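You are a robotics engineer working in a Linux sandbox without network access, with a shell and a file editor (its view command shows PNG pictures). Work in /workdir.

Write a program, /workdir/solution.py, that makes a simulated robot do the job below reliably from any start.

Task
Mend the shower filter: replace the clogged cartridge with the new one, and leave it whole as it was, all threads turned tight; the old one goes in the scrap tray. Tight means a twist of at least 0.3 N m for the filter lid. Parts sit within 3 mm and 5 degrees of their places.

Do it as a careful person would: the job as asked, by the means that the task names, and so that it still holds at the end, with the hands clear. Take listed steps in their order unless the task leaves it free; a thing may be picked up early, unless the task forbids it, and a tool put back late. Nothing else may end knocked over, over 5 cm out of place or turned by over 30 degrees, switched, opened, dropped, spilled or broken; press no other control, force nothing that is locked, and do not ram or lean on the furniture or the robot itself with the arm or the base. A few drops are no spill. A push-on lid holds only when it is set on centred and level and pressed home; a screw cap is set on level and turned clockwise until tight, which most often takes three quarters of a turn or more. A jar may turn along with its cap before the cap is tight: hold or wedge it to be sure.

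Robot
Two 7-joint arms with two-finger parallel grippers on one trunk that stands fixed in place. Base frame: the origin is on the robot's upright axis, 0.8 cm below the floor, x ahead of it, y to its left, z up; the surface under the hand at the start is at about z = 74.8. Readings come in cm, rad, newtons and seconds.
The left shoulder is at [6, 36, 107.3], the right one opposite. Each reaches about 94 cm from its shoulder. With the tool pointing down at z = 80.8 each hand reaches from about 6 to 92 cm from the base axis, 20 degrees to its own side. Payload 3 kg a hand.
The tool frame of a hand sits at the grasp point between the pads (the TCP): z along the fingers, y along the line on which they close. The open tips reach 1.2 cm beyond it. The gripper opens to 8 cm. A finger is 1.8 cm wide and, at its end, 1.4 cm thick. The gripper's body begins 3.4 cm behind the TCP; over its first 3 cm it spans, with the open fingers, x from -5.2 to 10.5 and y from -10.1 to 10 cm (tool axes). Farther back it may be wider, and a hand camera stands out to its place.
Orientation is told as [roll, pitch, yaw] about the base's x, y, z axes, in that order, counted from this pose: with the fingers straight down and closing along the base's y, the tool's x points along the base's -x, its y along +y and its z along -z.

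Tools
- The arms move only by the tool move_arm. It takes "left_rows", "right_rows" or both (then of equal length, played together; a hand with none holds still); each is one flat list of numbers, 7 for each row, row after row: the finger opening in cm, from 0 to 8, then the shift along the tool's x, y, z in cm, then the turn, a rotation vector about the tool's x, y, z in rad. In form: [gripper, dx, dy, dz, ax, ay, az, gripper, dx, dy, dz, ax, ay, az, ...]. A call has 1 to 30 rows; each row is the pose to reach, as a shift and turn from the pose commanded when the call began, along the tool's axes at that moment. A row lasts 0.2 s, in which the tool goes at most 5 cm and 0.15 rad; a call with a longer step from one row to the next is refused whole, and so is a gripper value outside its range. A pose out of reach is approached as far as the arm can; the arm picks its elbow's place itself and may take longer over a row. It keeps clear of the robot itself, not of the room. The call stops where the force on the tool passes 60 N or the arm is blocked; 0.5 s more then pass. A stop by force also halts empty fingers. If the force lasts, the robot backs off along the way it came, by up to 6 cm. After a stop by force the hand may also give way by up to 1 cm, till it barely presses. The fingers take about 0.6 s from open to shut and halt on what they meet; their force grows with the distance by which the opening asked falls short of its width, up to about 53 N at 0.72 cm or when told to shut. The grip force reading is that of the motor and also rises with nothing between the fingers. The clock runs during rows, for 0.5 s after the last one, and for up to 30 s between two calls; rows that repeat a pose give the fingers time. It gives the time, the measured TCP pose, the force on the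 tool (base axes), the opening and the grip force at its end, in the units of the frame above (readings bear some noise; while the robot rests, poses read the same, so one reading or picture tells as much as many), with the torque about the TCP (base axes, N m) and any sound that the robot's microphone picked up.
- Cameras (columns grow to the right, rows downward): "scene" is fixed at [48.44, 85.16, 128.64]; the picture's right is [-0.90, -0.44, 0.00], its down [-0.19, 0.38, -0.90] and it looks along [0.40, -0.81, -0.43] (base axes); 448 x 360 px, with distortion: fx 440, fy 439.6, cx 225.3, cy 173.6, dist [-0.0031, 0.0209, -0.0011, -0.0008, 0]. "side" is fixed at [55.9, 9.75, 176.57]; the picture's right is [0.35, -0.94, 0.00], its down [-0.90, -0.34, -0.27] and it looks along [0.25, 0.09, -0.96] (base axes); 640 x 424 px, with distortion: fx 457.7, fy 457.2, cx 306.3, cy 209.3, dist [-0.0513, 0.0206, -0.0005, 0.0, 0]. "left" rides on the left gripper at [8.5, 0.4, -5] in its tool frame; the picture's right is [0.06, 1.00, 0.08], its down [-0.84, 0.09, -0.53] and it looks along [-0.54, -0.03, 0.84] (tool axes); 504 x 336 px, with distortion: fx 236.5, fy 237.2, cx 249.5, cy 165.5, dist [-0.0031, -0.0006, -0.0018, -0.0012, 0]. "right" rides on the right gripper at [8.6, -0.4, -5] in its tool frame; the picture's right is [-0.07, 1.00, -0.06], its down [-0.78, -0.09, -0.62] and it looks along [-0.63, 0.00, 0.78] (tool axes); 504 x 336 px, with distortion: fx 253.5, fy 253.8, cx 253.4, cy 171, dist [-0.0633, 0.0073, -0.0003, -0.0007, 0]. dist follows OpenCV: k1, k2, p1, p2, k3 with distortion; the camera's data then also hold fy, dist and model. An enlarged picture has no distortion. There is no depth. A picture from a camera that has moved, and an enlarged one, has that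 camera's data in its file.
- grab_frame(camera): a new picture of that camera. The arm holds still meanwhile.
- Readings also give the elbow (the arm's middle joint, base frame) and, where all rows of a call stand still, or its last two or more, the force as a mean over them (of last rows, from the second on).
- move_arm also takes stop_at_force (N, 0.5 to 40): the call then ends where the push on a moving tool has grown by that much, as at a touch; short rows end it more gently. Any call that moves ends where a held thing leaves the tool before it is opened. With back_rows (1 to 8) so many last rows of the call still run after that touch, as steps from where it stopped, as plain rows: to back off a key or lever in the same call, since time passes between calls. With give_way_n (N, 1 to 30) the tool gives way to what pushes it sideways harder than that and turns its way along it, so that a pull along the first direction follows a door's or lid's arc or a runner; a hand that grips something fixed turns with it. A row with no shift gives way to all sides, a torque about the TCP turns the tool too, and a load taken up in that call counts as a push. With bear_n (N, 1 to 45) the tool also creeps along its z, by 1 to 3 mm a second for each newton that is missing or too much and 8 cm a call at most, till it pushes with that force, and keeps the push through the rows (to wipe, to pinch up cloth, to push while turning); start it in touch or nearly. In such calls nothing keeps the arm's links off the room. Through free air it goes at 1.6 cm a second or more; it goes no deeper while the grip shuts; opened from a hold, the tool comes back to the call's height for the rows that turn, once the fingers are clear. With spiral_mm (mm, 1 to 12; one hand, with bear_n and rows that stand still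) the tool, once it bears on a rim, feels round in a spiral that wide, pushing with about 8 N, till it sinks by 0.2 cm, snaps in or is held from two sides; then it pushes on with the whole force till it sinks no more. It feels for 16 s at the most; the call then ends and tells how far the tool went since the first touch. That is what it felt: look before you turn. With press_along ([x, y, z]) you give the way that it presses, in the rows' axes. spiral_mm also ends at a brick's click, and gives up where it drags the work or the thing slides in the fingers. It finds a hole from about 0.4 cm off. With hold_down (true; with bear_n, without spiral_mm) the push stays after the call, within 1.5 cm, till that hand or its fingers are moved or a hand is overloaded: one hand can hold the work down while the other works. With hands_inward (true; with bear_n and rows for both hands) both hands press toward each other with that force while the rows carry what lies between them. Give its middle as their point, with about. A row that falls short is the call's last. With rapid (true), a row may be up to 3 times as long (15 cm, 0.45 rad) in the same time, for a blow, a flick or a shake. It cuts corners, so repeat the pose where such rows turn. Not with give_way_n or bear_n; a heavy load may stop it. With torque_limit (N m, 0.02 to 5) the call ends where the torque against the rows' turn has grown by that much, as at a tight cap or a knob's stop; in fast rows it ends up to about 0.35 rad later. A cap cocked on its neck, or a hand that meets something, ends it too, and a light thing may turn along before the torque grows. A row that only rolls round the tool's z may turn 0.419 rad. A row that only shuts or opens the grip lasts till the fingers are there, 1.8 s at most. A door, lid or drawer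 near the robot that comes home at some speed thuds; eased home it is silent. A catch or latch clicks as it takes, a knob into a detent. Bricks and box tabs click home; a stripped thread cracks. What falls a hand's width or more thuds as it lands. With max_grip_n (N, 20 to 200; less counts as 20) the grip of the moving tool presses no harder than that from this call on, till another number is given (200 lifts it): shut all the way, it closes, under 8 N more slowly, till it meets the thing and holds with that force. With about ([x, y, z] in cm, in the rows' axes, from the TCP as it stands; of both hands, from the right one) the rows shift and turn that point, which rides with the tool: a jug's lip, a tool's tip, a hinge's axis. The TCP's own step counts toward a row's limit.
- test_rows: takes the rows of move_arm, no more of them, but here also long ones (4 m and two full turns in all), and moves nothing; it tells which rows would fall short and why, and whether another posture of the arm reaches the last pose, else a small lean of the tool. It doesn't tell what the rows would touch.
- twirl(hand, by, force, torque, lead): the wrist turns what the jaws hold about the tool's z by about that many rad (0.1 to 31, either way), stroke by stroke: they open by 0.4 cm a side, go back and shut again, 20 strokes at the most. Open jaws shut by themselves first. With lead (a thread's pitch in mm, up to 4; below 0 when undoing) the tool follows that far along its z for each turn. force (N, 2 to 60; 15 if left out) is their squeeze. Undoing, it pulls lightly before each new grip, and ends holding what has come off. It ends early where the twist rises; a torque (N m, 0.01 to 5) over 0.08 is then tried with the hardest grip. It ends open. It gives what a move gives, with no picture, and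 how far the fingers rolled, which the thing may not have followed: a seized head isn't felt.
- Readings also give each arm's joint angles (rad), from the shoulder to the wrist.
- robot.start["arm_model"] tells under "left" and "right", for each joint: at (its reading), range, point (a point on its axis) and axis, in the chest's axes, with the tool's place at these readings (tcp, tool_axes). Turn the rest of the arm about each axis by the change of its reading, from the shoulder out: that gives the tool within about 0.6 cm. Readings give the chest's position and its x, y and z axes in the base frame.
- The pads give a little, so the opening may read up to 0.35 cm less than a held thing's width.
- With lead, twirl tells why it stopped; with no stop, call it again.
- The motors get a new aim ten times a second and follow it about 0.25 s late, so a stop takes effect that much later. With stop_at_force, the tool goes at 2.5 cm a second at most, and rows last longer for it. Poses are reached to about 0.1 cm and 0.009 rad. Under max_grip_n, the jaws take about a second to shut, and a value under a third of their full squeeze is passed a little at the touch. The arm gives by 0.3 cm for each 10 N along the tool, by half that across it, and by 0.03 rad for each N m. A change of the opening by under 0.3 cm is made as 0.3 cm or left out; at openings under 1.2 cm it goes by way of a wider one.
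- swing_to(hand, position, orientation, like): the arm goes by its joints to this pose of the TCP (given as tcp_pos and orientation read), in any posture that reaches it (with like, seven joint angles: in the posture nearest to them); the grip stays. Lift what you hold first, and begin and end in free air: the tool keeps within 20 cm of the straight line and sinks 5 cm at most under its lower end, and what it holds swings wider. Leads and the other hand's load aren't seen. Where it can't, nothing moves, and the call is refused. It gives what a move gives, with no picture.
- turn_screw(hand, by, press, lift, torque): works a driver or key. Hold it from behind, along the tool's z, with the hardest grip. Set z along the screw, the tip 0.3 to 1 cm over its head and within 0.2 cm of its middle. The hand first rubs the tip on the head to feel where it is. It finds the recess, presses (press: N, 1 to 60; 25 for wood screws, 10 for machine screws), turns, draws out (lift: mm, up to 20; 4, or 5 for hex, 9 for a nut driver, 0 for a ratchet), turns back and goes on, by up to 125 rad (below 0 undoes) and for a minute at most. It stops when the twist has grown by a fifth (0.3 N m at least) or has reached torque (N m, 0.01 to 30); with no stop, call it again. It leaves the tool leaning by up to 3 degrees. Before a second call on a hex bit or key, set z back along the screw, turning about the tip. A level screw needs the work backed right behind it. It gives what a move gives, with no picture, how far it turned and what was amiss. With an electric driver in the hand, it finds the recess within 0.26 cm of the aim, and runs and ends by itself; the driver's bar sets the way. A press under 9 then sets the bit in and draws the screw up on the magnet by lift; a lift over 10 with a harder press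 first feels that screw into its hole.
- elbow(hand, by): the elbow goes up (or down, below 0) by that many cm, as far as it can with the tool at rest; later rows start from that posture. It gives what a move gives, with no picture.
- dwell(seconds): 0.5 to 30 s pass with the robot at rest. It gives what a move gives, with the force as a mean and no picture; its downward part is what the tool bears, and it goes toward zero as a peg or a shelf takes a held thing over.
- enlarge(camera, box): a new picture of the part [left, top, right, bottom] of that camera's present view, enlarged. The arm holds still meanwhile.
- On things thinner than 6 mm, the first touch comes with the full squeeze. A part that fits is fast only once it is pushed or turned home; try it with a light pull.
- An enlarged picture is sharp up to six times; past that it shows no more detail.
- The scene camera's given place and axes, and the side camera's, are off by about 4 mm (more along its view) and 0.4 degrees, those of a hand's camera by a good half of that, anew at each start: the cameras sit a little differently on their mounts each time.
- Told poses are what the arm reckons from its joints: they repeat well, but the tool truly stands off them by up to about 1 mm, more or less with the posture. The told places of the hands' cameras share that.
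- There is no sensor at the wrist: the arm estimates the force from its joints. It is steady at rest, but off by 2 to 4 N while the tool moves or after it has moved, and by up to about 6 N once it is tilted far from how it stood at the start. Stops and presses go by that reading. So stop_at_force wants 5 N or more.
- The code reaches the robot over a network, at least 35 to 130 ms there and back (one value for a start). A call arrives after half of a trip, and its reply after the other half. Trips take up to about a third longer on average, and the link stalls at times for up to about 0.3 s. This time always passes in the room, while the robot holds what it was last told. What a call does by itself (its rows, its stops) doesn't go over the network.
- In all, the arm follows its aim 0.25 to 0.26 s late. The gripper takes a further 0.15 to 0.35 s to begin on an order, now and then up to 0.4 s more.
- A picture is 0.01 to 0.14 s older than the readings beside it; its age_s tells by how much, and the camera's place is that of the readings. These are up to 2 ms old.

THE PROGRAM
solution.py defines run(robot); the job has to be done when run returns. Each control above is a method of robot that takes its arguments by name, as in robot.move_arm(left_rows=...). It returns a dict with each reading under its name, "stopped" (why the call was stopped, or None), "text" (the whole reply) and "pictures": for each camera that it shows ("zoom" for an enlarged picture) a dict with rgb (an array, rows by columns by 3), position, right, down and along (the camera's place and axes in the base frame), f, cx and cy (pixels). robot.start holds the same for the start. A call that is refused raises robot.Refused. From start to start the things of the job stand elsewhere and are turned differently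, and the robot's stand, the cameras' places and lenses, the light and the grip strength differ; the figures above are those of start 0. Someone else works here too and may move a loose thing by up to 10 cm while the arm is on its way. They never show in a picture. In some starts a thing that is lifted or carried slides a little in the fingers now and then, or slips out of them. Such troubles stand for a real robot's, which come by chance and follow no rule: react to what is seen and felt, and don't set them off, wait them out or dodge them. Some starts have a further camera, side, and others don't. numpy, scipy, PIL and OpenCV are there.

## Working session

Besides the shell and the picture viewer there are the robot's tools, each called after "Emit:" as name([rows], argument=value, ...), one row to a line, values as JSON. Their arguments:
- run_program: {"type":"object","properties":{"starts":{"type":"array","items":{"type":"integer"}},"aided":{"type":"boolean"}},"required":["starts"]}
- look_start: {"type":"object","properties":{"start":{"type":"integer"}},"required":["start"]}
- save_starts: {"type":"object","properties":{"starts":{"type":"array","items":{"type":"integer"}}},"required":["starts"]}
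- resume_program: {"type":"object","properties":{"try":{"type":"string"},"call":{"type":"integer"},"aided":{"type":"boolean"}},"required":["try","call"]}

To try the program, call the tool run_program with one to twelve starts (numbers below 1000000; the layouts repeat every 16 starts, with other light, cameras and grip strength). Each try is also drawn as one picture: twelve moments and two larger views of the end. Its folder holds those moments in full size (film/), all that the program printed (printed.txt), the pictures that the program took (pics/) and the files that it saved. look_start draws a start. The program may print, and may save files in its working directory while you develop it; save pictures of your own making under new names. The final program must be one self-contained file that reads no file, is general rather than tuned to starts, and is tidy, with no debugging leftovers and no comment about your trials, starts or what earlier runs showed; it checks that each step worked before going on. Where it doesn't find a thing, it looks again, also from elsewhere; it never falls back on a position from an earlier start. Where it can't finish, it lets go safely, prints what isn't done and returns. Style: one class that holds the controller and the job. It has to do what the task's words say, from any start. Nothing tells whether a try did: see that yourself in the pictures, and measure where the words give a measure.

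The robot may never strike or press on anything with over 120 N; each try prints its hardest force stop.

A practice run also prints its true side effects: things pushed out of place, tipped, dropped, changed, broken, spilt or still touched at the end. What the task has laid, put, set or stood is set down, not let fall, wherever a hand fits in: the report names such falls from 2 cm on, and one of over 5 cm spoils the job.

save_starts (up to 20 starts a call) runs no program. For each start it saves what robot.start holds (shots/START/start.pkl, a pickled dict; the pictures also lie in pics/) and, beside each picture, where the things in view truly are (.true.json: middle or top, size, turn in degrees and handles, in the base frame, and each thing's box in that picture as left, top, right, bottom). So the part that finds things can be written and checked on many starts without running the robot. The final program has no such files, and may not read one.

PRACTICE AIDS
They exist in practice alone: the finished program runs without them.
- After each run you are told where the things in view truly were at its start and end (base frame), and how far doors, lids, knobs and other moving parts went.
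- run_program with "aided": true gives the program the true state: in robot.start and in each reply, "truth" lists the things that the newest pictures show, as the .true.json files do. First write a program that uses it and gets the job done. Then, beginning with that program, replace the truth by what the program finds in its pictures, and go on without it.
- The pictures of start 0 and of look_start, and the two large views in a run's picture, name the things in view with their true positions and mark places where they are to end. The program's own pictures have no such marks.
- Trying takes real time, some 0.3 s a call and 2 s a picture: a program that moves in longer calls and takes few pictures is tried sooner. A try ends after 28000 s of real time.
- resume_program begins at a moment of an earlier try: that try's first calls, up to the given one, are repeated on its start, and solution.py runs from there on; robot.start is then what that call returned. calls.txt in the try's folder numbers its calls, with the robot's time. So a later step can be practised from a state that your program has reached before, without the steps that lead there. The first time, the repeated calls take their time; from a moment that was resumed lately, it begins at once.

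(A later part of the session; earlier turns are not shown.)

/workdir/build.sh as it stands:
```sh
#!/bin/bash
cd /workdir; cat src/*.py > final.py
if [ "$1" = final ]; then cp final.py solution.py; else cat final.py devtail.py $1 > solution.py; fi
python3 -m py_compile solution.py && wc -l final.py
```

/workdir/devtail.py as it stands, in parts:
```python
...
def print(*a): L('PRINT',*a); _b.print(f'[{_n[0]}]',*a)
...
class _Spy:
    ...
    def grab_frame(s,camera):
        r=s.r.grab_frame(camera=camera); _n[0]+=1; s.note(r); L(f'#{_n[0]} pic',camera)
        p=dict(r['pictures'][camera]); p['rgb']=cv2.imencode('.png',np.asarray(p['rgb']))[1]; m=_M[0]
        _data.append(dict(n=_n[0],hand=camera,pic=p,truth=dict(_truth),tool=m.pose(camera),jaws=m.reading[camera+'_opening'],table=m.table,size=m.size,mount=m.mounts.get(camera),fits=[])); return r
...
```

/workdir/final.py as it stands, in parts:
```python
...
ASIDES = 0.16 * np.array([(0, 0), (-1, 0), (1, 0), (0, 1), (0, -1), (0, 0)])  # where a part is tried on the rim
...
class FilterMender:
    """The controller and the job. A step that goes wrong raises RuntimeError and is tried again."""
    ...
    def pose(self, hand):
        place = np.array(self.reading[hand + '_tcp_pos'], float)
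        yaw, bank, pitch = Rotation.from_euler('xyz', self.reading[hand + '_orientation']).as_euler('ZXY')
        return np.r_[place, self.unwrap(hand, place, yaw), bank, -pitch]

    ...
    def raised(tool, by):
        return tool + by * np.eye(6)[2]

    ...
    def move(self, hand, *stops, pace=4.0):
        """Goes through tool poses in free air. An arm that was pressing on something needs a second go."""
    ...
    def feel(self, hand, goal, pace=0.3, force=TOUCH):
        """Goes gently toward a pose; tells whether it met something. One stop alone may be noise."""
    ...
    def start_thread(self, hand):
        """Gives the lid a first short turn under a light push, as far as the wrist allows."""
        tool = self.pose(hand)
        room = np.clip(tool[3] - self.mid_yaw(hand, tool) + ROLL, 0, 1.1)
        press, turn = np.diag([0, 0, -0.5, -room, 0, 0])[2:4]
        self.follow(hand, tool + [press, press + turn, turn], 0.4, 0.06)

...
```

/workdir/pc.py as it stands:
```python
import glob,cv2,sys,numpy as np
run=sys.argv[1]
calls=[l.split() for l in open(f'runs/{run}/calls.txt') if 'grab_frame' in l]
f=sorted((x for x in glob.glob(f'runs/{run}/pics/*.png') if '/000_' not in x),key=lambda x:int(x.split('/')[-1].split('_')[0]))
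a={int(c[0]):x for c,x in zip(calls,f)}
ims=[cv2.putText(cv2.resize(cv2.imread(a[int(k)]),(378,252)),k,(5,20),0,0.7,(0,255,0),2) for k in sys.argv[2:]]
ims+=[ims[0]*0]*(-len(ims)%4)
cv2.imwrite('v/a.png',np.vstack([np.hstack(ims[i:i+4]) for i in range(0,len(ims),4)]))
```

```bash
cd /workdir && cat > probe.py <<'E'
import numpy as np
def run(robot):
    s=robot.start; T={}
    print({k:np.round(s[k],3).tolist() for k in ('right_tcp_pos','right_orientation','right_opening','right_force','left_opening')})
    for c in ('right','left','scene'):
        for t in robot.grab_frame(camera=c)['truth']:
            if t.get('name') in ('filter lid','filter housing','new cartridge'): T[t['name']]=t
    for t in T.values(): print(t)
E
cp probe.py solution.py
```

```text
(no output)
```

Emit:
resume_program(try="082_start532", call=528, aided=true)

```text
start 532: the program ran to its end; ended at 1096 s after 3 calls; force stops 0; side effects: filter housing was pushed out of place; picture: runs/083_start532/film.png
truly, at the start (base frame, cm): new cartridge middle [75.3, 31.4, 80.3], turned -102.0 degrees; filter lid middle [80.3, 11.8, 85.5], turned 15.0 degrees; scrap tray top [83.8, -3.6, 75.9], turned 97.0 degrees; scrap tray middle [83.8, -3.6, 77.0], turned 97.0 degrees; filter housing middle [80.3, 11.8, 79.6], turned -76.0 degrees
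truly, at the end (base frame, cm): new cartridge middle [65.2, -0.4, 80.3], turned -134.0 degrees; filter lid middle [65.2, -0.5, 84.3], turned -121.0 degrees; clogged cartridge middle [84.1, -3.3, 80.7], turned -113.0 degrees; scrap tray top [83.8, -3.6, 75.9], turned 97.0 degrees; filter housing middle [65.2, -0.5, 78.5], turned -95.0 degrees; shower filter kit board middle [81.4, 14.0, 75.0], turned -83.0 degrees; scrap tray middle [83.8, -3.6, 77.0], turned 97.0 degrees; filter leaflet middle [104.0, 18.4, 87.7], turned -98.0 degrees
{'right_tcp_pos': [63.05, -6.55, 89.31], 'right_orientation': [-0.004, -0.913, 1.235], 'right_opening': 7.99, 'right_force': [0.1, 2.0, 2.2], 'left_opening': 7.99}
{'name': 'new cartridge', 'centre': [65.2, -0.4, 80.3], 'size': [4.5, 4.5, 9.6], 'yaw': -134.0, 'tilt': 0, 'foot_top_z': [75.5, 85.1]}
{'name': 'filter lid', 'centre': [65.2, -0.5, 84.3], 'size': [6.1, 6.1, 5.8], 'yaw': -121.0, 'tilt': 0, 'foot_top_z': [81.4, 87.2]}
{'name': 'filter housing', 'centre': [65.2, -0.5, 78.5], 'size': [5.8, 5.8, 8.1], 'yaw': -95.0, 'tilt': 0, 'foot_top_z': [74.4, 82.6]}
```

Emit:
resume_program(try="082_start532", call=346, aided=true)

```text
start 532: the program ran to its end; ended at 718 s after 3 calls; force stops 0; side effects: filter housing was pushed out of place; picture: runs/084_start532/film.png
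truly, at the start (base frame, cm): new cartridge middle [75.3, 31.4, 80.3], turned -102.0 degrees; filter lid middle [80.3, 11.8, 85.5], turned 15.0 degrees; scrap tray top [83.8, -3.6, 75.9], turned 97.0 degrees; scrap tray middle [83.8, -3.6, 77.0], turned 97.0 degrees; filter housing middle [80.3, 11.8, 79.6], turned -76.0 degrees
truly, at the end (base frame, cm): new cartridge middle [65.2, -0.5, 80.6], turned -134.0 degrees; filter lid middle [65.1, -0.6, 85.2], turned -83.0 degrees; clogged cartridge middle [84.1, -3.3, 80.7], turned -113.0 degrees; scrap tray top [83.8, -3.6, 75.9], turned 97.0 degrees; filter housing middle [65.2, -0.6, 78.5], turned -97.0 degrees; shower filter kit board middle [81.4, 14.0, 75.0], turned -83.0 degrees; scrap tray middle [83.8, -3.6, 77.0], turned 97.0 degrees; filter leaflet middle [104.0, 18.4, 87.7], turned -98.0 degrees
{'right_tcp_pos': [61.99, -30.99, 105.48], 'right_orientation': [-0.002, -0.003, 0.003], 'right_opening': 7.99, 'right_force': [-1.2, 4.9, 1.5], 'left_opening': 7.99}
{'name': 'new cartridge', 'centre': [65.2, -0.5, 80.6], 'size': [4.5, 4.5, 9.6], 'yaw': -134.0, 'tilt': 1, 'foot_top_z': [75.7, 85.4]}
{'name': 'filter lid', 'centre': [65.1, -0.6, 85.2], 'size': [6.1, 6.1, 5.8], 'yaw': -83.0, 'tilt': 0, 'foot_top_z': [82.3, 88.1]}
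{'name': 'filter housing', 'centre': [65.2, -0.6, 78.5], 'size': [5.8, 5.8, 8.1], 'yaw': -97.0, 'tilt': 0, 'foot_top_z': [74.4, 82.6]}
```

Emit:
resume_program(try="082_start532", call=318, aided=true)

```text
start 532: the program ran to its end; ended at 662 s after 3 calls; force stops 0; side effects: filter housing was pushed out of place; filter lid is still touched; picture: runs/085_start532/film.png
truly, at the start (base frame, cm): new cartridge middle [75.3, 31.4, 80.3], turned -102.0 degrees; filter lid middle [80.3, 11.8, 85.5], turned 15.0 degrees; scrap tray top [83.8, -3.6, 75.9], turned 97.0 degrees; scrap tray middle [83.8, -3.6, 77.0], turned 97.0 degrees; filter housing middle [80.3, 11.8, 79.6], turned -76.0 degrees
truly, at the end (base frame, cm): new cartridge middle [65.1, -0.6, 80.1], turned -102.0 degrees; filter lid middle [65.3, -0.5, 90.5], turned -19.0 degrees; clogged cartridge middle [84.1, -3.3, 80.7], turned -113.0 degrees; scrap tray top [83.8, -3.6, 75.9], turned 97.0 degrees; filter housing middle [65.3, -0.6, 78.5], turned -68.0 degrees; scrap tray middle [83.8, -3.6, 77.0], turned 97.0 degrees; shower filter kit board middle [81.4, 14.0, 75.0], turned -83.0 degrees; filter leaflet middle [104.0, 18.4, 87.7], turned -98.0 degrees
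{'right_tcp_pos': [65.35, -0.51, 90.74], 'right_orientation': [0.002, -0.295, 0.246], 'right_opening': 6.1, 'right_force': [0.5, 3.5, -1.0], 'left_opening': 7.99}
{'name': 'new cartridge', 'centre': [65.1, -0.6, 80.1], 'size': [4.5, 4.5, 9.6], 'yaw': -102.0, 'tilt': 0, 'foot_top_z': [75.3, 84.8]}
{'name': 'filter lid', 'centre': [65.3, -0.5, 90.5], 'size': [6.1, 6.1, 5.8], 'yaw': -19.0, 'tilt': 0, 'foot_top_z': [87.6, 93.4]}
{'name': 'filter housing', 'centre': [65.3, -0.6, 78.5], 'size': [5.8, 5.8, 8.1], 'yaw': -68.0, 'tilt': 0, 'foot_top_z': [74.4, 82.6]}
```

```bash
cd /workdir && ./build.sh final; md5sum solution.py
```

```text
1252 final.py
52ea9e8cdcf001c60df22fdf4384221b  solution.py
```

```bash
cd /workdir && cat > e22.py <<'E'

def run(robot):
    m=FilterMender(robot); h='right'; m.jaws[h]=0
    def show(w):
        T={}
        for c in ('right',):
            for t in robot.grab_frame(camera=c)['truth']:
                if t.get('name') in ('filter lid','filter housing','new cartridge'): T[t['name']]=t
        print(w,np.round(m.pose(h)[:3],2),m.reading[h+'_force'],*[(k[-7:],t['centre'][:2],t['foot_top_z'][0],t['tilt']) for k,t in T.items()])
    seated=m.pose(h); seated[2]=84.54
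    for aside in ASIDES:
        tool, above = seated + np.pad(aside, (0, 4)), m.raised(m.pose(h), 0.9)
        m.move(h, above, np.r_[tool[:2], above[2], tool[3:]], pace=0.4); show('up')
        m.feel(h, m.raised(tool, -0.5), 0.4); show('dn')
    m.start_thread(h); show('thread')
E
cat final.py e22.py > solution.py
```

```text
(no output)
```

Emit:
resume_program(try="082_start532", call=318, aided=true)

```text
start 532: the program ran to its end; ended at 697 s after 32 calls; force stops 0; side effects: filter housing was pushed out of place; filter lid is still touched; picture: runs/086_start532/film.png
truly, at the start (base frame, cm): new cartridge middle [75.3, 31.4, 80.3], turned -102.0 degrees; filter lid middle [80.3, 11.8, 85.5], turned 15.0 degrees; scrap tray top [83.8, -3.6, 75.9], turned 97.0 degrees; scrap tray middle [83.8, -3.6, 77.0], turned 97.0 degrees; filter housing middle [80.3, 11.8, 79.6], turned -76.0 degrees
truly, at the end (base frame, cm): new cartridge middle [65.2, -0.4, 80.1], turned -110.0 degrees; filter lid middle [65.2, -0.5, 85.2], turned -83.0 degrees; clogged cartridge middle [84.1, -3.3, 80.7], turned -113.0 degrees; scrap tray top [83.8, -3.6, 75.9], turned 97.0 degrees; filter housing middle [65.1, -0.4, 78.5], turned -77.0 degrees; scrap tray middle [83.8, -3.6, 77.0], turned 97.0 degrees; shower filter kit board middle [81.4, 14.0, 75.0], turned -83.0 degrees; filter leaflet middle [104.0, 18.4, 87.7], turned -98.0 degrees
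up [65.37 -0.54 91.66] [-1.5, 4.5, -0.7] ('rtridge', [65.1, -0.6], 75.3, 0) ('ter lid', [65.3, -0.5], 88.5, 0) ('housing', [65.3, -0.6], 74.4, 0)
dn [65.31 -0.49 85.49] [-1.6, 2.5, -0.5] ('rtridge', [65.1, -0.6], 75.3, 1) ('ter lid', [65.3, -0.5], 82.3, 1) ('housing', [65.2, -0.6], 74.4, 1)
up [65.28 -0.55 86.36] [-0.3, 2.8, -1.7] ('rtridge', [65.0, -0.7], 75.3, 0) ('ter lid', [65.2, -0.6], 83.1, 1) ('housing', [65.1, -0.6], 74.4, 0)
dn [65.23 -0.49 85.48] [3.4, 2.5, 1.5] ('rtridge', [65.0, -0.6], 75.3, 0) ('ter lid', [65.2, -0.5], 82.3, 0) ('housing', [65.2, -0.5], 74.4, 0)
up [65.5  -0.55 86.43] [-0.1, 3.7, 0.8] ('rtridge', [65.0, -0.7], 75.3, 0) ('ter lid', [65.4, -0.6], 83.2, 0) ('housing', [65.1, -0.6], 74.4, 0)
dn [65.5  -0.51 85.72] [1.6, 1.6, 1.2] ('rtridge', [65.0, -0.6], 75.3, 0) ('ter lid', [65.4, -0.5], 82.5, 1) ('housing', [65.1, -0.6], 74.4, 0)
up [65.31 -0.48 86.56] [0.6, 4.0, 0.1] ('rtridge', [65.0, -0.6], 75.3, 0) ('ter lid', [65.3, -0.5], 83.4, 1) ('housing', [65.1, -0.6], 74.4, 0)
dn [65.38 -0.34 85.69] [-0.5, 1.9, 1.0] ('rtridge', [65.0, -0.6], 75.3, 0) ('ter lid', [65.3, -0.4], 82.5, 1) ('housing', [65.1, -0.5], 74.4, 0)
up [65.29 -0.64 86.53] [0.7, 4.0, -0.1] ('rtridge', [65.0, -0.6], 75.3, 0) ('ter lid', [65.2, -0.7], 83.3, 1) ('housing', [65.1, -0.5], 74.4, 0)
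dn [65.36 -0.66 85.63] [0.4, 2.3, 2.3] ('rtridge', [65.1, -0.8], 75.2, 1) ('ter lid', [65.3, -0.7], 82.3, 1) ('housing', [65.2, -0.8], 74.4, 1)
up [65.39 -0.53 86.58] [1.3, 1.2, -0.7] ('rtridge', [65.2, -0.6], 75.3, 0) ('ter lid', [65.3, -0.6], 83.2, 2) ('housing', [65.1, -0.7], 74.4, 0)
dn [65.36 -0.5  85.6 ] [0.7, 2.7, 1.3] ('rtridge', [65.2, -0.6], 75.3, 1) ('ter lid', [65.3, -0.5], 82.3, 1) ('housing', [65.1, -0.6], 74.4, 1)
thread [65.31 -0.5  85.55] [0.9, 3.5, 1.7] ('rtridge', [65.2, -0.4], 75.3, 1) ('ter lid', [65.2, -0.5], 82.2, 1) ('housing', [65.1, -0.4], 74.4, 1)
```

```bash
cd /workdir && ./build.sh final; sed -n '317,339p' runs/082_start532/calls.txt | awk '{printf "%s(%s) ",$1,$2}'; echo; python3 - <<'E'
import glob,re
for f in sorted(glob.glob('runs/0[56]*/log.txt')):
    L=open(f).read().split('\n')
    for i,l in enumerate(L):
        if '> start_thread' in l:
            j=max(k for k in range(i) if 'pic' in L[k]); n=sum(' n' in x and x.lstrip().startswith('#') for x in L[j:i])
            print(f.split('/')[1].replace('_start',':'),n,end=' | ')
E
```

```text
1252 final.py
317(659.3) 318(661.2) 319(665.0) 320(666.4) 321(667.9) 322(669.3) 323(670.8) 324(672.2) 325(673.6) 326(674.9) 327(676.3) 328(677.8) 329(679.3) 330(680.7) 331(682.1) 332(683.6) 333(685.1) 334(686.7) 335(688.1) 336(693.5) 337(695.1) 338(695.3) 339(695.5) 
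```

```bash
cd /workdir && grep -n "put_on lid" -A32 runs/060_start150/log.txt | tail -16 | cut -c1-230; python3 - <<'E'
import glob,numpy as np
for f in sorted(glob.glob('runs/0[78]*/calls.txt')):
    L=[l.split() for l in open(f) if l[0].isdigit()]
    G=[int(l[0]) for l in L if 'grab_frame' in l]
    if len(L)<400 or f[5:8] not in('070','071','073','074','079','082'): continue
    g=np.diff(G); i=max(k for k in range(len(g)) if g[k]>70)
    print(f.split('/')[1].replace('_start',':'),g[i-3]-1,end=' | ')
E
```

```text
498-  #365 t777.2 r n4 [65.68, -0.47, 90.44] [0.002, -0.302, 0.239] F [-1.8, 0.7, 0.9] tw 0.10 o 6.02 
499-  #366 pic right
500-  = fit lid ([65.57 -0.51 87.49 0.00 -0.00 1.00 1.01 0.00],0.36) truth@366 [65.7, -0.5] foot 87.3 tilt 0 yaw -10.0
501-  = fit lid ([65.58 -0.51 87.53 -0.01 -0.00 1.00 1.01 0.00],0.38) truth@366 [65.7, -0.5] foot 87.3 tilt 0 yaw -10.0
502-  = fit flank ([65.55 -0.60 74.91 0.00 0.00 1.00 1.01 0.00],0.55) truth@366 [65.7, -0.5] foot 74.9 tilt 0 yaw -24.0
503-  #367 t778.9 r n4 [65.56, -0.49, 91.34] [-0.007, -0.306, 0.243] F [-2.3, 0.9, 0.2] tw -0.05 o 6.02 
504-  #368 t782.7 r n18 [65.72, -0.61, 85.85] [0.002, -0.304, 0.239] F [-0.5, 1.2, 0.1] tw 0.01 o 6.02 stopped in row 16 (right hand): the force on the tool changed by as much as was asked; the
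505-  #369 t784.0 r n8 [65.72, -0.61, 85.85] [0.002, -0.305, 0.239] F [-0.4, 1.0, 0.2] tw 0.01 o 6.02 stopped in row 4 (right hand): the force on the tool changed by as much as was asked; the 
506- #370 t789.2 r n23 [65.73, -0.52, 85.79] [0.004, -0.309, -0.859] F [-1.5, 2.2, -0.5] tw 0.16 o 6.02 
507- > release filter [65.62 -0.65 74.91 0.00 0.00 1.00 1.01 0.98]
508-  #371 t790.8 r n3 [65.73, -0.52, 85.79] [0.004, -0.309, -0.859] F [-2.1, 1.6, -0.8] tw 0.17 o 8.0 
509-  #372 pic right
510-  = fit filter ([65.70 -0.49 74.94 0.00 0.00 1.00 1.01 0.89],0.45) truth@372 [65.7, -0.5] foot 74.9 tilt 0 yaw -26.0 | part@372 foot 82.7 yaw -73.0
511-  #373 pic right
512-  = fit_resting filter ([65.70 -0.49 74.93 0.00 0.00 1.00 1.01 0.91],0.43) truth@373 [65.7, -0.5] foot 74.9 tilt 0 yaw -26.0 | part@373 foot 82.7 yaw -73.0
513-  #374 t792.6 r n4 [65.71, -0.57, 91.82] [0.004, -0.307, -0.857] F [-2.5, 0.8, 1.4] tw 0.11 o 8.0 
070:212 5 | 070:213 5 | 070:214 5 | 070:215 5 | 070:216 5 | 070:217 5 | 070:218 5 | 070:219 5 | 070:224 5 | 070:225 5 | 070:226 20 | 070:227 5 | 071:1316 5 | 071:2317 21 | 071:300 5 | 071:301 5 | 071:302 20 | 071:303 5 | 071:3318 5 | 071:4319 5 | 071:5320 6 | 071:6321 5 | 071:7322 2 | 071:8323 5 | 073:400 20 | 073:401 5 | 073:402 20 | 073:403 5 | 073:404 5 | 073:405 20 | 073:406 5 | 073:407 5 | 073:408 5 | 073:409 5 | 073:410 5 | 073:411 5 | 074:100009 8 | 074:110010 5 | 074:120013 5 | 074:412 5 | 074:413 20 | 074:414 20 | 074:415 5 | 074:50016 5 | 074:60001 5 | 074:70002 5 | 074:80003 5 | 074:90008 5 | 079:500 5 | 079:501 8 | 079:502 5 | 079:503 5 | 079:504 5 | 079:505 15 | 079:506 5 | 079:507 5 | 079:508 5 | 079:509 20 | 079:510 20 | 079:511 5 | 082:523 5 | 082:524 5 | 082:525 20 | 082:526 20 | 082:527 5 | 082:528 5 | 082:529 5 | 082:530 5 | 082:531 5 | 082:532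 20 | 082:533 20 | 082:534 5 | 
```

```bash
cd /workdir && cat > t19.py <<'E'
import glob,re,numpy as np
R=[]
for f in sorted(glob.glob('runs/0[4-7]*/log.txt')):
    L=open(f).read().split('\n')
    for i,l in enumerate(L):
        if '= fit flank' in l and '= fit lid' in L[i-1] and 'truth' in l and 'truth' in L[i-2]:
            num=lambda s:[float(x) for x in re.findall(r'-?\d+\.?\d*',s)]
            a,b,h=num(L[i-2]),num(L[i-1]),num(l)
            e=b if b[8]>a[8]+.04 else a
            j=next((k for k in range(i+1,len(L)) if not L[k].lstrip().startswith('#') or 'pic' in L[k]),None)
            if j is None or len(e)<13 or len(h)<13: continue
            z0=num(L[i-4])[5]; size=e[6]
            Z=[num(L[k])[5] for k in range(i+1,j) if 'stopped' in L[k] and (k+1==j or 'stopped' not in L[k+1])]
            if not Z: continue
            est=[(e[2]-(z0-z)-h[2])/size-6.9 for z in Z]; tru=(e[12]-(z0-Z[0])-h[12])/size-6.9
            off=np.hypot((e[0]-e[10])-(h[0]-h[10]),(e[1]-e[11])-(h[1]-h[11]))
            tilt=np.hypot(e[3],e[4])*3
            R.append((est[0]-tilt,tru,off,f.split('/')[1].replace('_start',':'),np.round(np.array(est[1:])-tilt,2).tolist()))
R.sort()
A=np.array([r[:3] for r in R]); print(len(A),np.percentile(A,[0,10,50,90,100],axis=0).round(2).T, 'bias',np.percentile(A[:,0]-A[:,1],[0,10,50,90,100]).round(2))
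for r in R:
    if r[0]>1.08 or r[1]>1.05: print('%.2f true %.2f off %.2f'%r[:3],r[3],r[4])
E
python3 t19.py
```

```text
83 [[0.7  0.9  1.08 1.29 3.64]
 [0.69 0.79 0.97 1.21 4.12]
 [0.01 0.02 0.08 0.17 0.95]] bias [-0.75 -0.03  0.1   0.23  0.46]
1.07 true 1.11 off 0.10 058:142 []
1.08 true 1.23 off 0.16 058:147 []
1.08 true 1.20 off 0.03 043:126 []
1.08 true 1.06 off 0.04 060:151 []
1.08 true 0.88 off 0.08 043:131 []
1.09 true 0.84 off 0.11 041:104 []
1.09 true 0.91 off 0.10 040:19 []
1.09 true 0.92 off 0.05 041:111 []
1.09 true 0.88 off 0.01 041:105 []
1.11 true 1.08 off 0.04 043:133 []
1.11 true 0.99 off 0.18 042:119 []
1.12 true 0.83 off 0.13 041:108 []
1.12 true 1.11 off 0.06 062:210 []
1.13 true 0.81 off 0.01 043:129 []
1.13 true 1.06 off 0.05 041:103 []
1.14 true 1.11 off 0.16 041:110 []
1.15 true 0.97 off 0.05 043:125 []
1.16 true 0.97 off 0.03 041:100 []
1.16 true 1.03 off 0.07 040:23 []
1.16 true 1.01 off 0.07 043:130 []
1.17 true 1.13 off 0.01 060:126 [1.18, 1.17, 1.17, 1.21, 1.17]
1.17 true 1.11 off 0.05 040:21 []
1.17 true 1.15 off 0.08 041:101 []
1.17 true 1.17 off 0.02 062:205 [1.17, 1.14]
1.18 true 1.05 off 0.23 056:131 []
1.19 true 1.22 off 0.06 042:117 []
1.19 true 1.09 off 0.07 058:149 [1.21, 1.18, 1.26, 1.23, 1.26]
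1.19 true 0.73 off 0.34 058:139 [1.19, 1.2, 0.98]
1.20 true 1.04 off 0.11 042:114 []
1.21 true 1.14 off 0.08 056:135 []
1.21 true 1.07 off 0.03 041:109 []
1.21 true 1.07 off 0.13 040:29 []
1.22 true 1.19 off 0.10 042:112 []
1.23 true 1.24 off 0.13 056:126 []
1.26 true 1.16 off 0.05 057:126 [1.23, 1.21, 1.28, 1.26, 1.26, 1.28, 1.27, 1.26]
1.29 true 1.27 off 0.10 056:117 []
1.29 true 1.11 off 0.01 060:141 [1.28, 1.37, 1.35, 1.32, 1.33]
1.34 true 1.14 off 0.10 056:127 []
1.38 true 1.13 off 0.11 056:129 []
1.39 true 1.18 off 0.21 056:134 []
1.64 true 1.52 off 0.09 060:155 [1.23]
1.75 true 1.40 off 0.32 058:147 [1.7, 1.74, 1.76, 1.76, 1.74]
1.77 true 1.43 off 0.31 060:147 [1.5, 1.74, 1.73, 1.72, 1.69]
3.37 true 4.12 off 0.83 060:152 [1.12, 1.12, 1.07, 1.06, 1.04]
3.64 true 3.64 off 0.95 042:115 [3.62, 3.61, 3.59, 3.61, 3.59, 3.56, 3.57, 3.59]
```

```bash
cd /workdir && grep -n "^ENTERED\|^ASIDES" src_0*/a_head.py | cut -c1-150; for r in 056_start126 056_start117 056_start127 056_start129 056_start134 056_start135 056_start131 057_start126 060_start141 060_start126 058_start139 058_start149 058_start147 060_start147 060_start155 042_start112 042_start117 042_start114 041_start109 040_start29 043_start126; do echo "$r: $(grep -v mended runs/$r/printed.txt | cut -c1-70 | tr '\n' ' ' | cut -c1-260) :: $(grep -A3 '> release filter' runs/$r/log.txt | grep -A3 ' [01]\.[0-9][0-9]\]$' | grep 'part@' | sed -E 's/.* ([0-9.]+) ([0-9.]+)\],.*foot ([0-9.]+) tilt ([0-9]+).*foot ([0-9.]+) yaw.*/\1 \3 \5/' | awk '{l=($3-$2)/$1-6.9; if(l>0.45) printf "%.2f ",l}')"; done
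```

```text
src_060/a_head.py:53:ENTERED = {'lid': (1.13, 2.0), 'new': (7.0, 7.4)}  # lifts under which a part is past the rim, and stays put
src_060/a_head.py:95:ASIDES = 0.16 * np.array([(0, 0), (-1, 0), (1, 0), (0, 1), (0, -1), (0, 0)])  # where a part is tried on the rim
src_070/a_head.py:53:ENTERED = {'lid': (1.13, 2.0), 'new': (7.0, 7.4)}  # lifts under which a part is past the rim, and stays put
src_070/a_head.py:95:ASIDES = 0.16 * np.array([(0, 0), (-1, 0), (1, 0), (0, 1), (0, -1), (0, 0)])  # where a part is tried on the rim
src_073/a_head.py:54:ENTERED = {'lid': (1.13, 2.0), 'new': (7.0, 7.4)}  # lifts under which a part is past the rim, and stays put
src_073/a_head.py:96:ASIDES = 0.16 * np.array([(0, 0), (-1, 0), (1, 0), (0, 1), (0, -1), (0, 0)])  # where a part is tried on the rim
src_076/a_head.py:54:ENTERED = {'lid': (1.13, 2.0), 'new': (7.0, 7.4)}  # lifts under which a part is past the rim, and stays put
src_076/a_head.py:96:ASIDES = 0.16 * np.array([(0, 0), (-1, 0), (1, 0), (0, 1), (0, -1), (0, 0)])  # where a part is tried on the rim
src_079/a_head.py:54:ENTERED = {'lid': (1.13, 2.0), 'new': (7.0, 7.4)}  # lifts under which a part is past the rim, and stays put
src_079/a_head.py:96:ASIDES = 0.16 * np.array([(0, 0), (-1, 0), (1, 0), (0, 1), (0, -1), (0, 0)])  # where a part is tried on the rim
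src_082/a_head.py:54:ENTERED = {'lid': (1.13, 2.0), 'new': (7.0, 7.4)}  # lifts under which a part is past the rim, and stays put
src_082/a_head.py:96:ASIDES = 0.16 * np.array([(0, 0), (-1, 0), (1, 0), (0, 1), (0, -1), (0, 0)])  # where a part is tried on the rim
056_start126:  :: 1.19 
056_start117:  :: 1.22 
056_start127:  :: 
056_start129:  :: 0.83 
056_start134: [199] Setback: the lid has slid to the fingertips.  :: 0.82 
056_start135: [189] Setback: the lid is still on its thread. [239] Setback: the filter is not where it was.  :: 0.99 
056_start131:  :: 0.94 
057_start126: [328] Setback: the housing is not where it was. [364] Setback: the lid is not where it was.  :: 1.19 
060_start141:  :: 1.06 
060_start126:  :: 1.19 
058_start139: [299] Setback: the right hand fell short: the arm does not follow. [311] Setback: the right hand fell short: the arm does not follow. [323] Setback: the right hand fell short: the arm does not follow. [335] Setback: the right hand fell short: the arm does not  :: 0.82 
058_start149: [249] Setback: the new cartridge has slipped out.  :: 1.14 
058_start147: [326] Setback: the lid does not go on the housing.  :: 1.12 1.12 
060_start147: [365] Setback: the filter is not where it was.  :: 1.12 
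060_start155: [315] Setback: the filter is not where it was.  :: 0.75 0.75 
042_start112: [141] Setback: the old cartridge has slipped out. [240] Setback: the lid is not where it was.  :: 
042_start117: [77] Setback: the filter is not where it was. [219] Setback: the lid is not where it was.  :: 
042_start114: [76] Setback: the filter is not where it was. [125] Setback: the lid is still on its thread.  :: 
041_start109: [102] Setback: the lid is still on its thread. [461] Setback: the lid is not where it was.  :: 
043_start126: [103] Setback: the lid is still on its thread. [407] Setback: the new cartridge does not go on the housing. [416] While setting down: something is in the way under the new cartri  :: 
```

```bash
cd /workdir && sed -i "s/ENTERED = {'lid': (1.13, 2.0)/ENTERED = {'lid': (1.45, 2.0)/" src/a_head.py && ./build.sh final; grep grab_frame runs/082_start529/calls.txt | awk '$1>180{printf "%s ",$1}'
```

```text
1252 final.py
186 189 191 200 201 204 206 209 211 214 216 219 222 223 228 235 236 239 241 243 245 248 250 252 254 257 259 262 266 271 272 275 277 279 281 284 286 289 291 294 296 300 301 304 306 309 311 313 315 319 320 323 325 328 330 333 335 339 340 343 345 348 350 352 354 357 359 362 366 370 371 374 376 378 380 383 385 388 390 393 395 398 400 403 406 411 412 415 417 419 421 424 426 428 430 433 435 438 442 446 447 450 452 454 456 459 461 464 466 469 471 474 476 479 483 488 495 496 499 501 504 506 509 511 514 518 522 527 530 539 540 543 545 548 550 553 555 558 561 564 568 570 575 576 583 608 611 613 617 622 623 626 630 633 636 639 647 648 652 672 675 678 681 687 688 695 810 812 819 822 825 827 832 833 
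```

View /workdir/runs/082_start529/film.png

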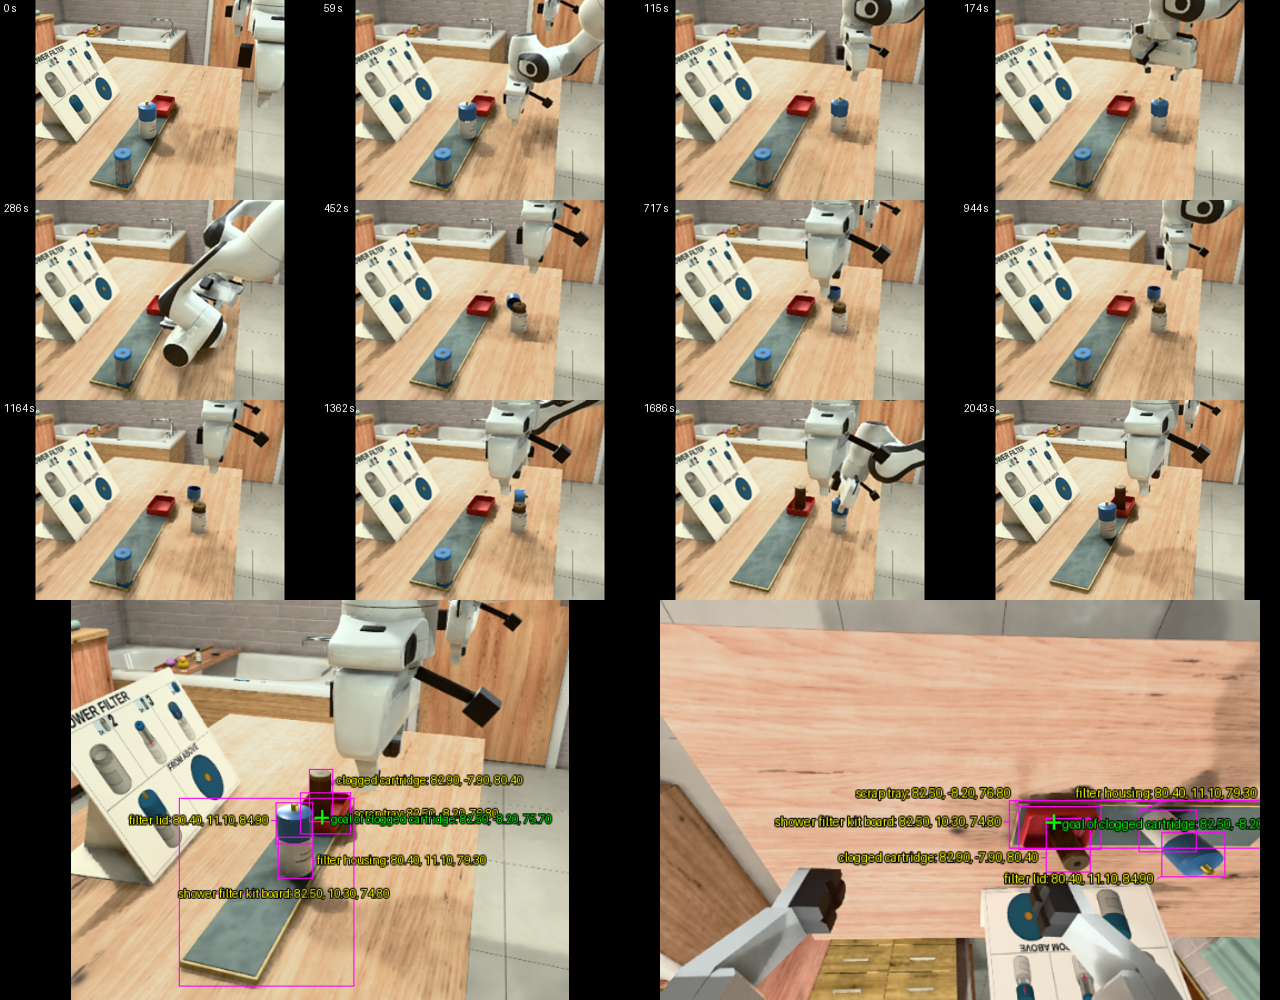

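```bash
cd /workdir && python3 pc.py 079_start529 222 228 243 245 259 262 266 296 315 359 362 366 406 442 483 488
```

```text
Traceback (most recent call last):
  File "/workdir/pc.py", line 3, in <module>
    calls=[l.split() for l in open(f'runs/{run}/calls.txt') if 'grab_frame' in l]
                              ~~~~^^^^^^^^^^^^^^^^^^^^^^^^^
FileNotFoundError: [Errno 2] No such file or directory: 'runs/079_start529/calls.txt'
```

View /workdir/v/a.png

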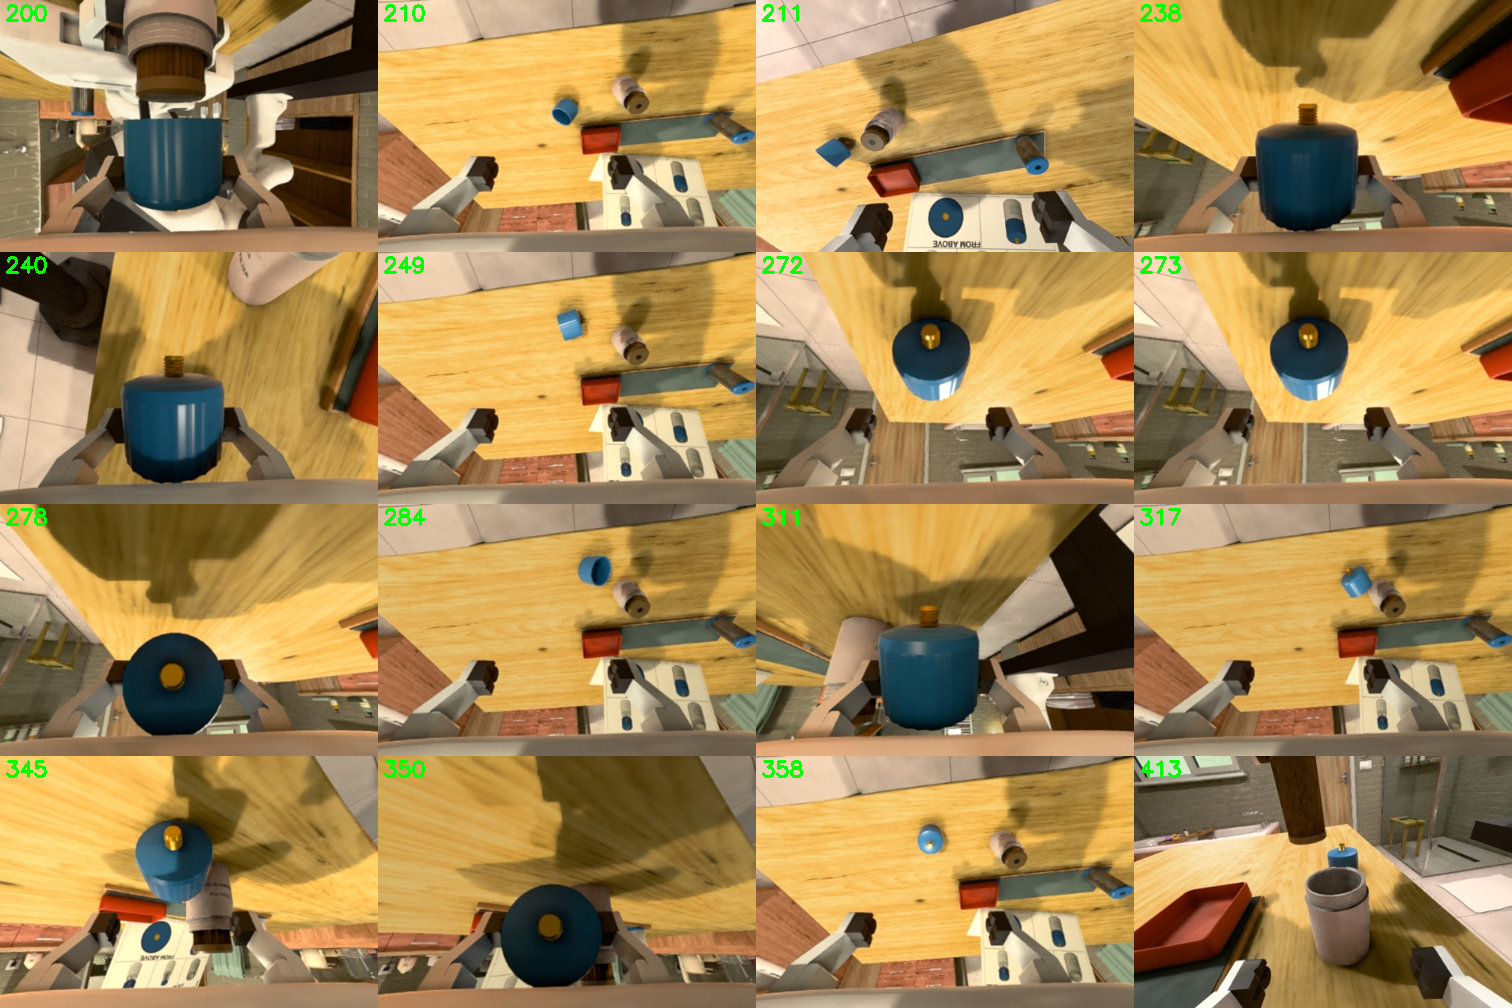

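```bash
cd /workdir && python3 pc.py 082_start529 222 228 243 245 259 262 266 366 406 442 483 488
```

```text
(no output)
```

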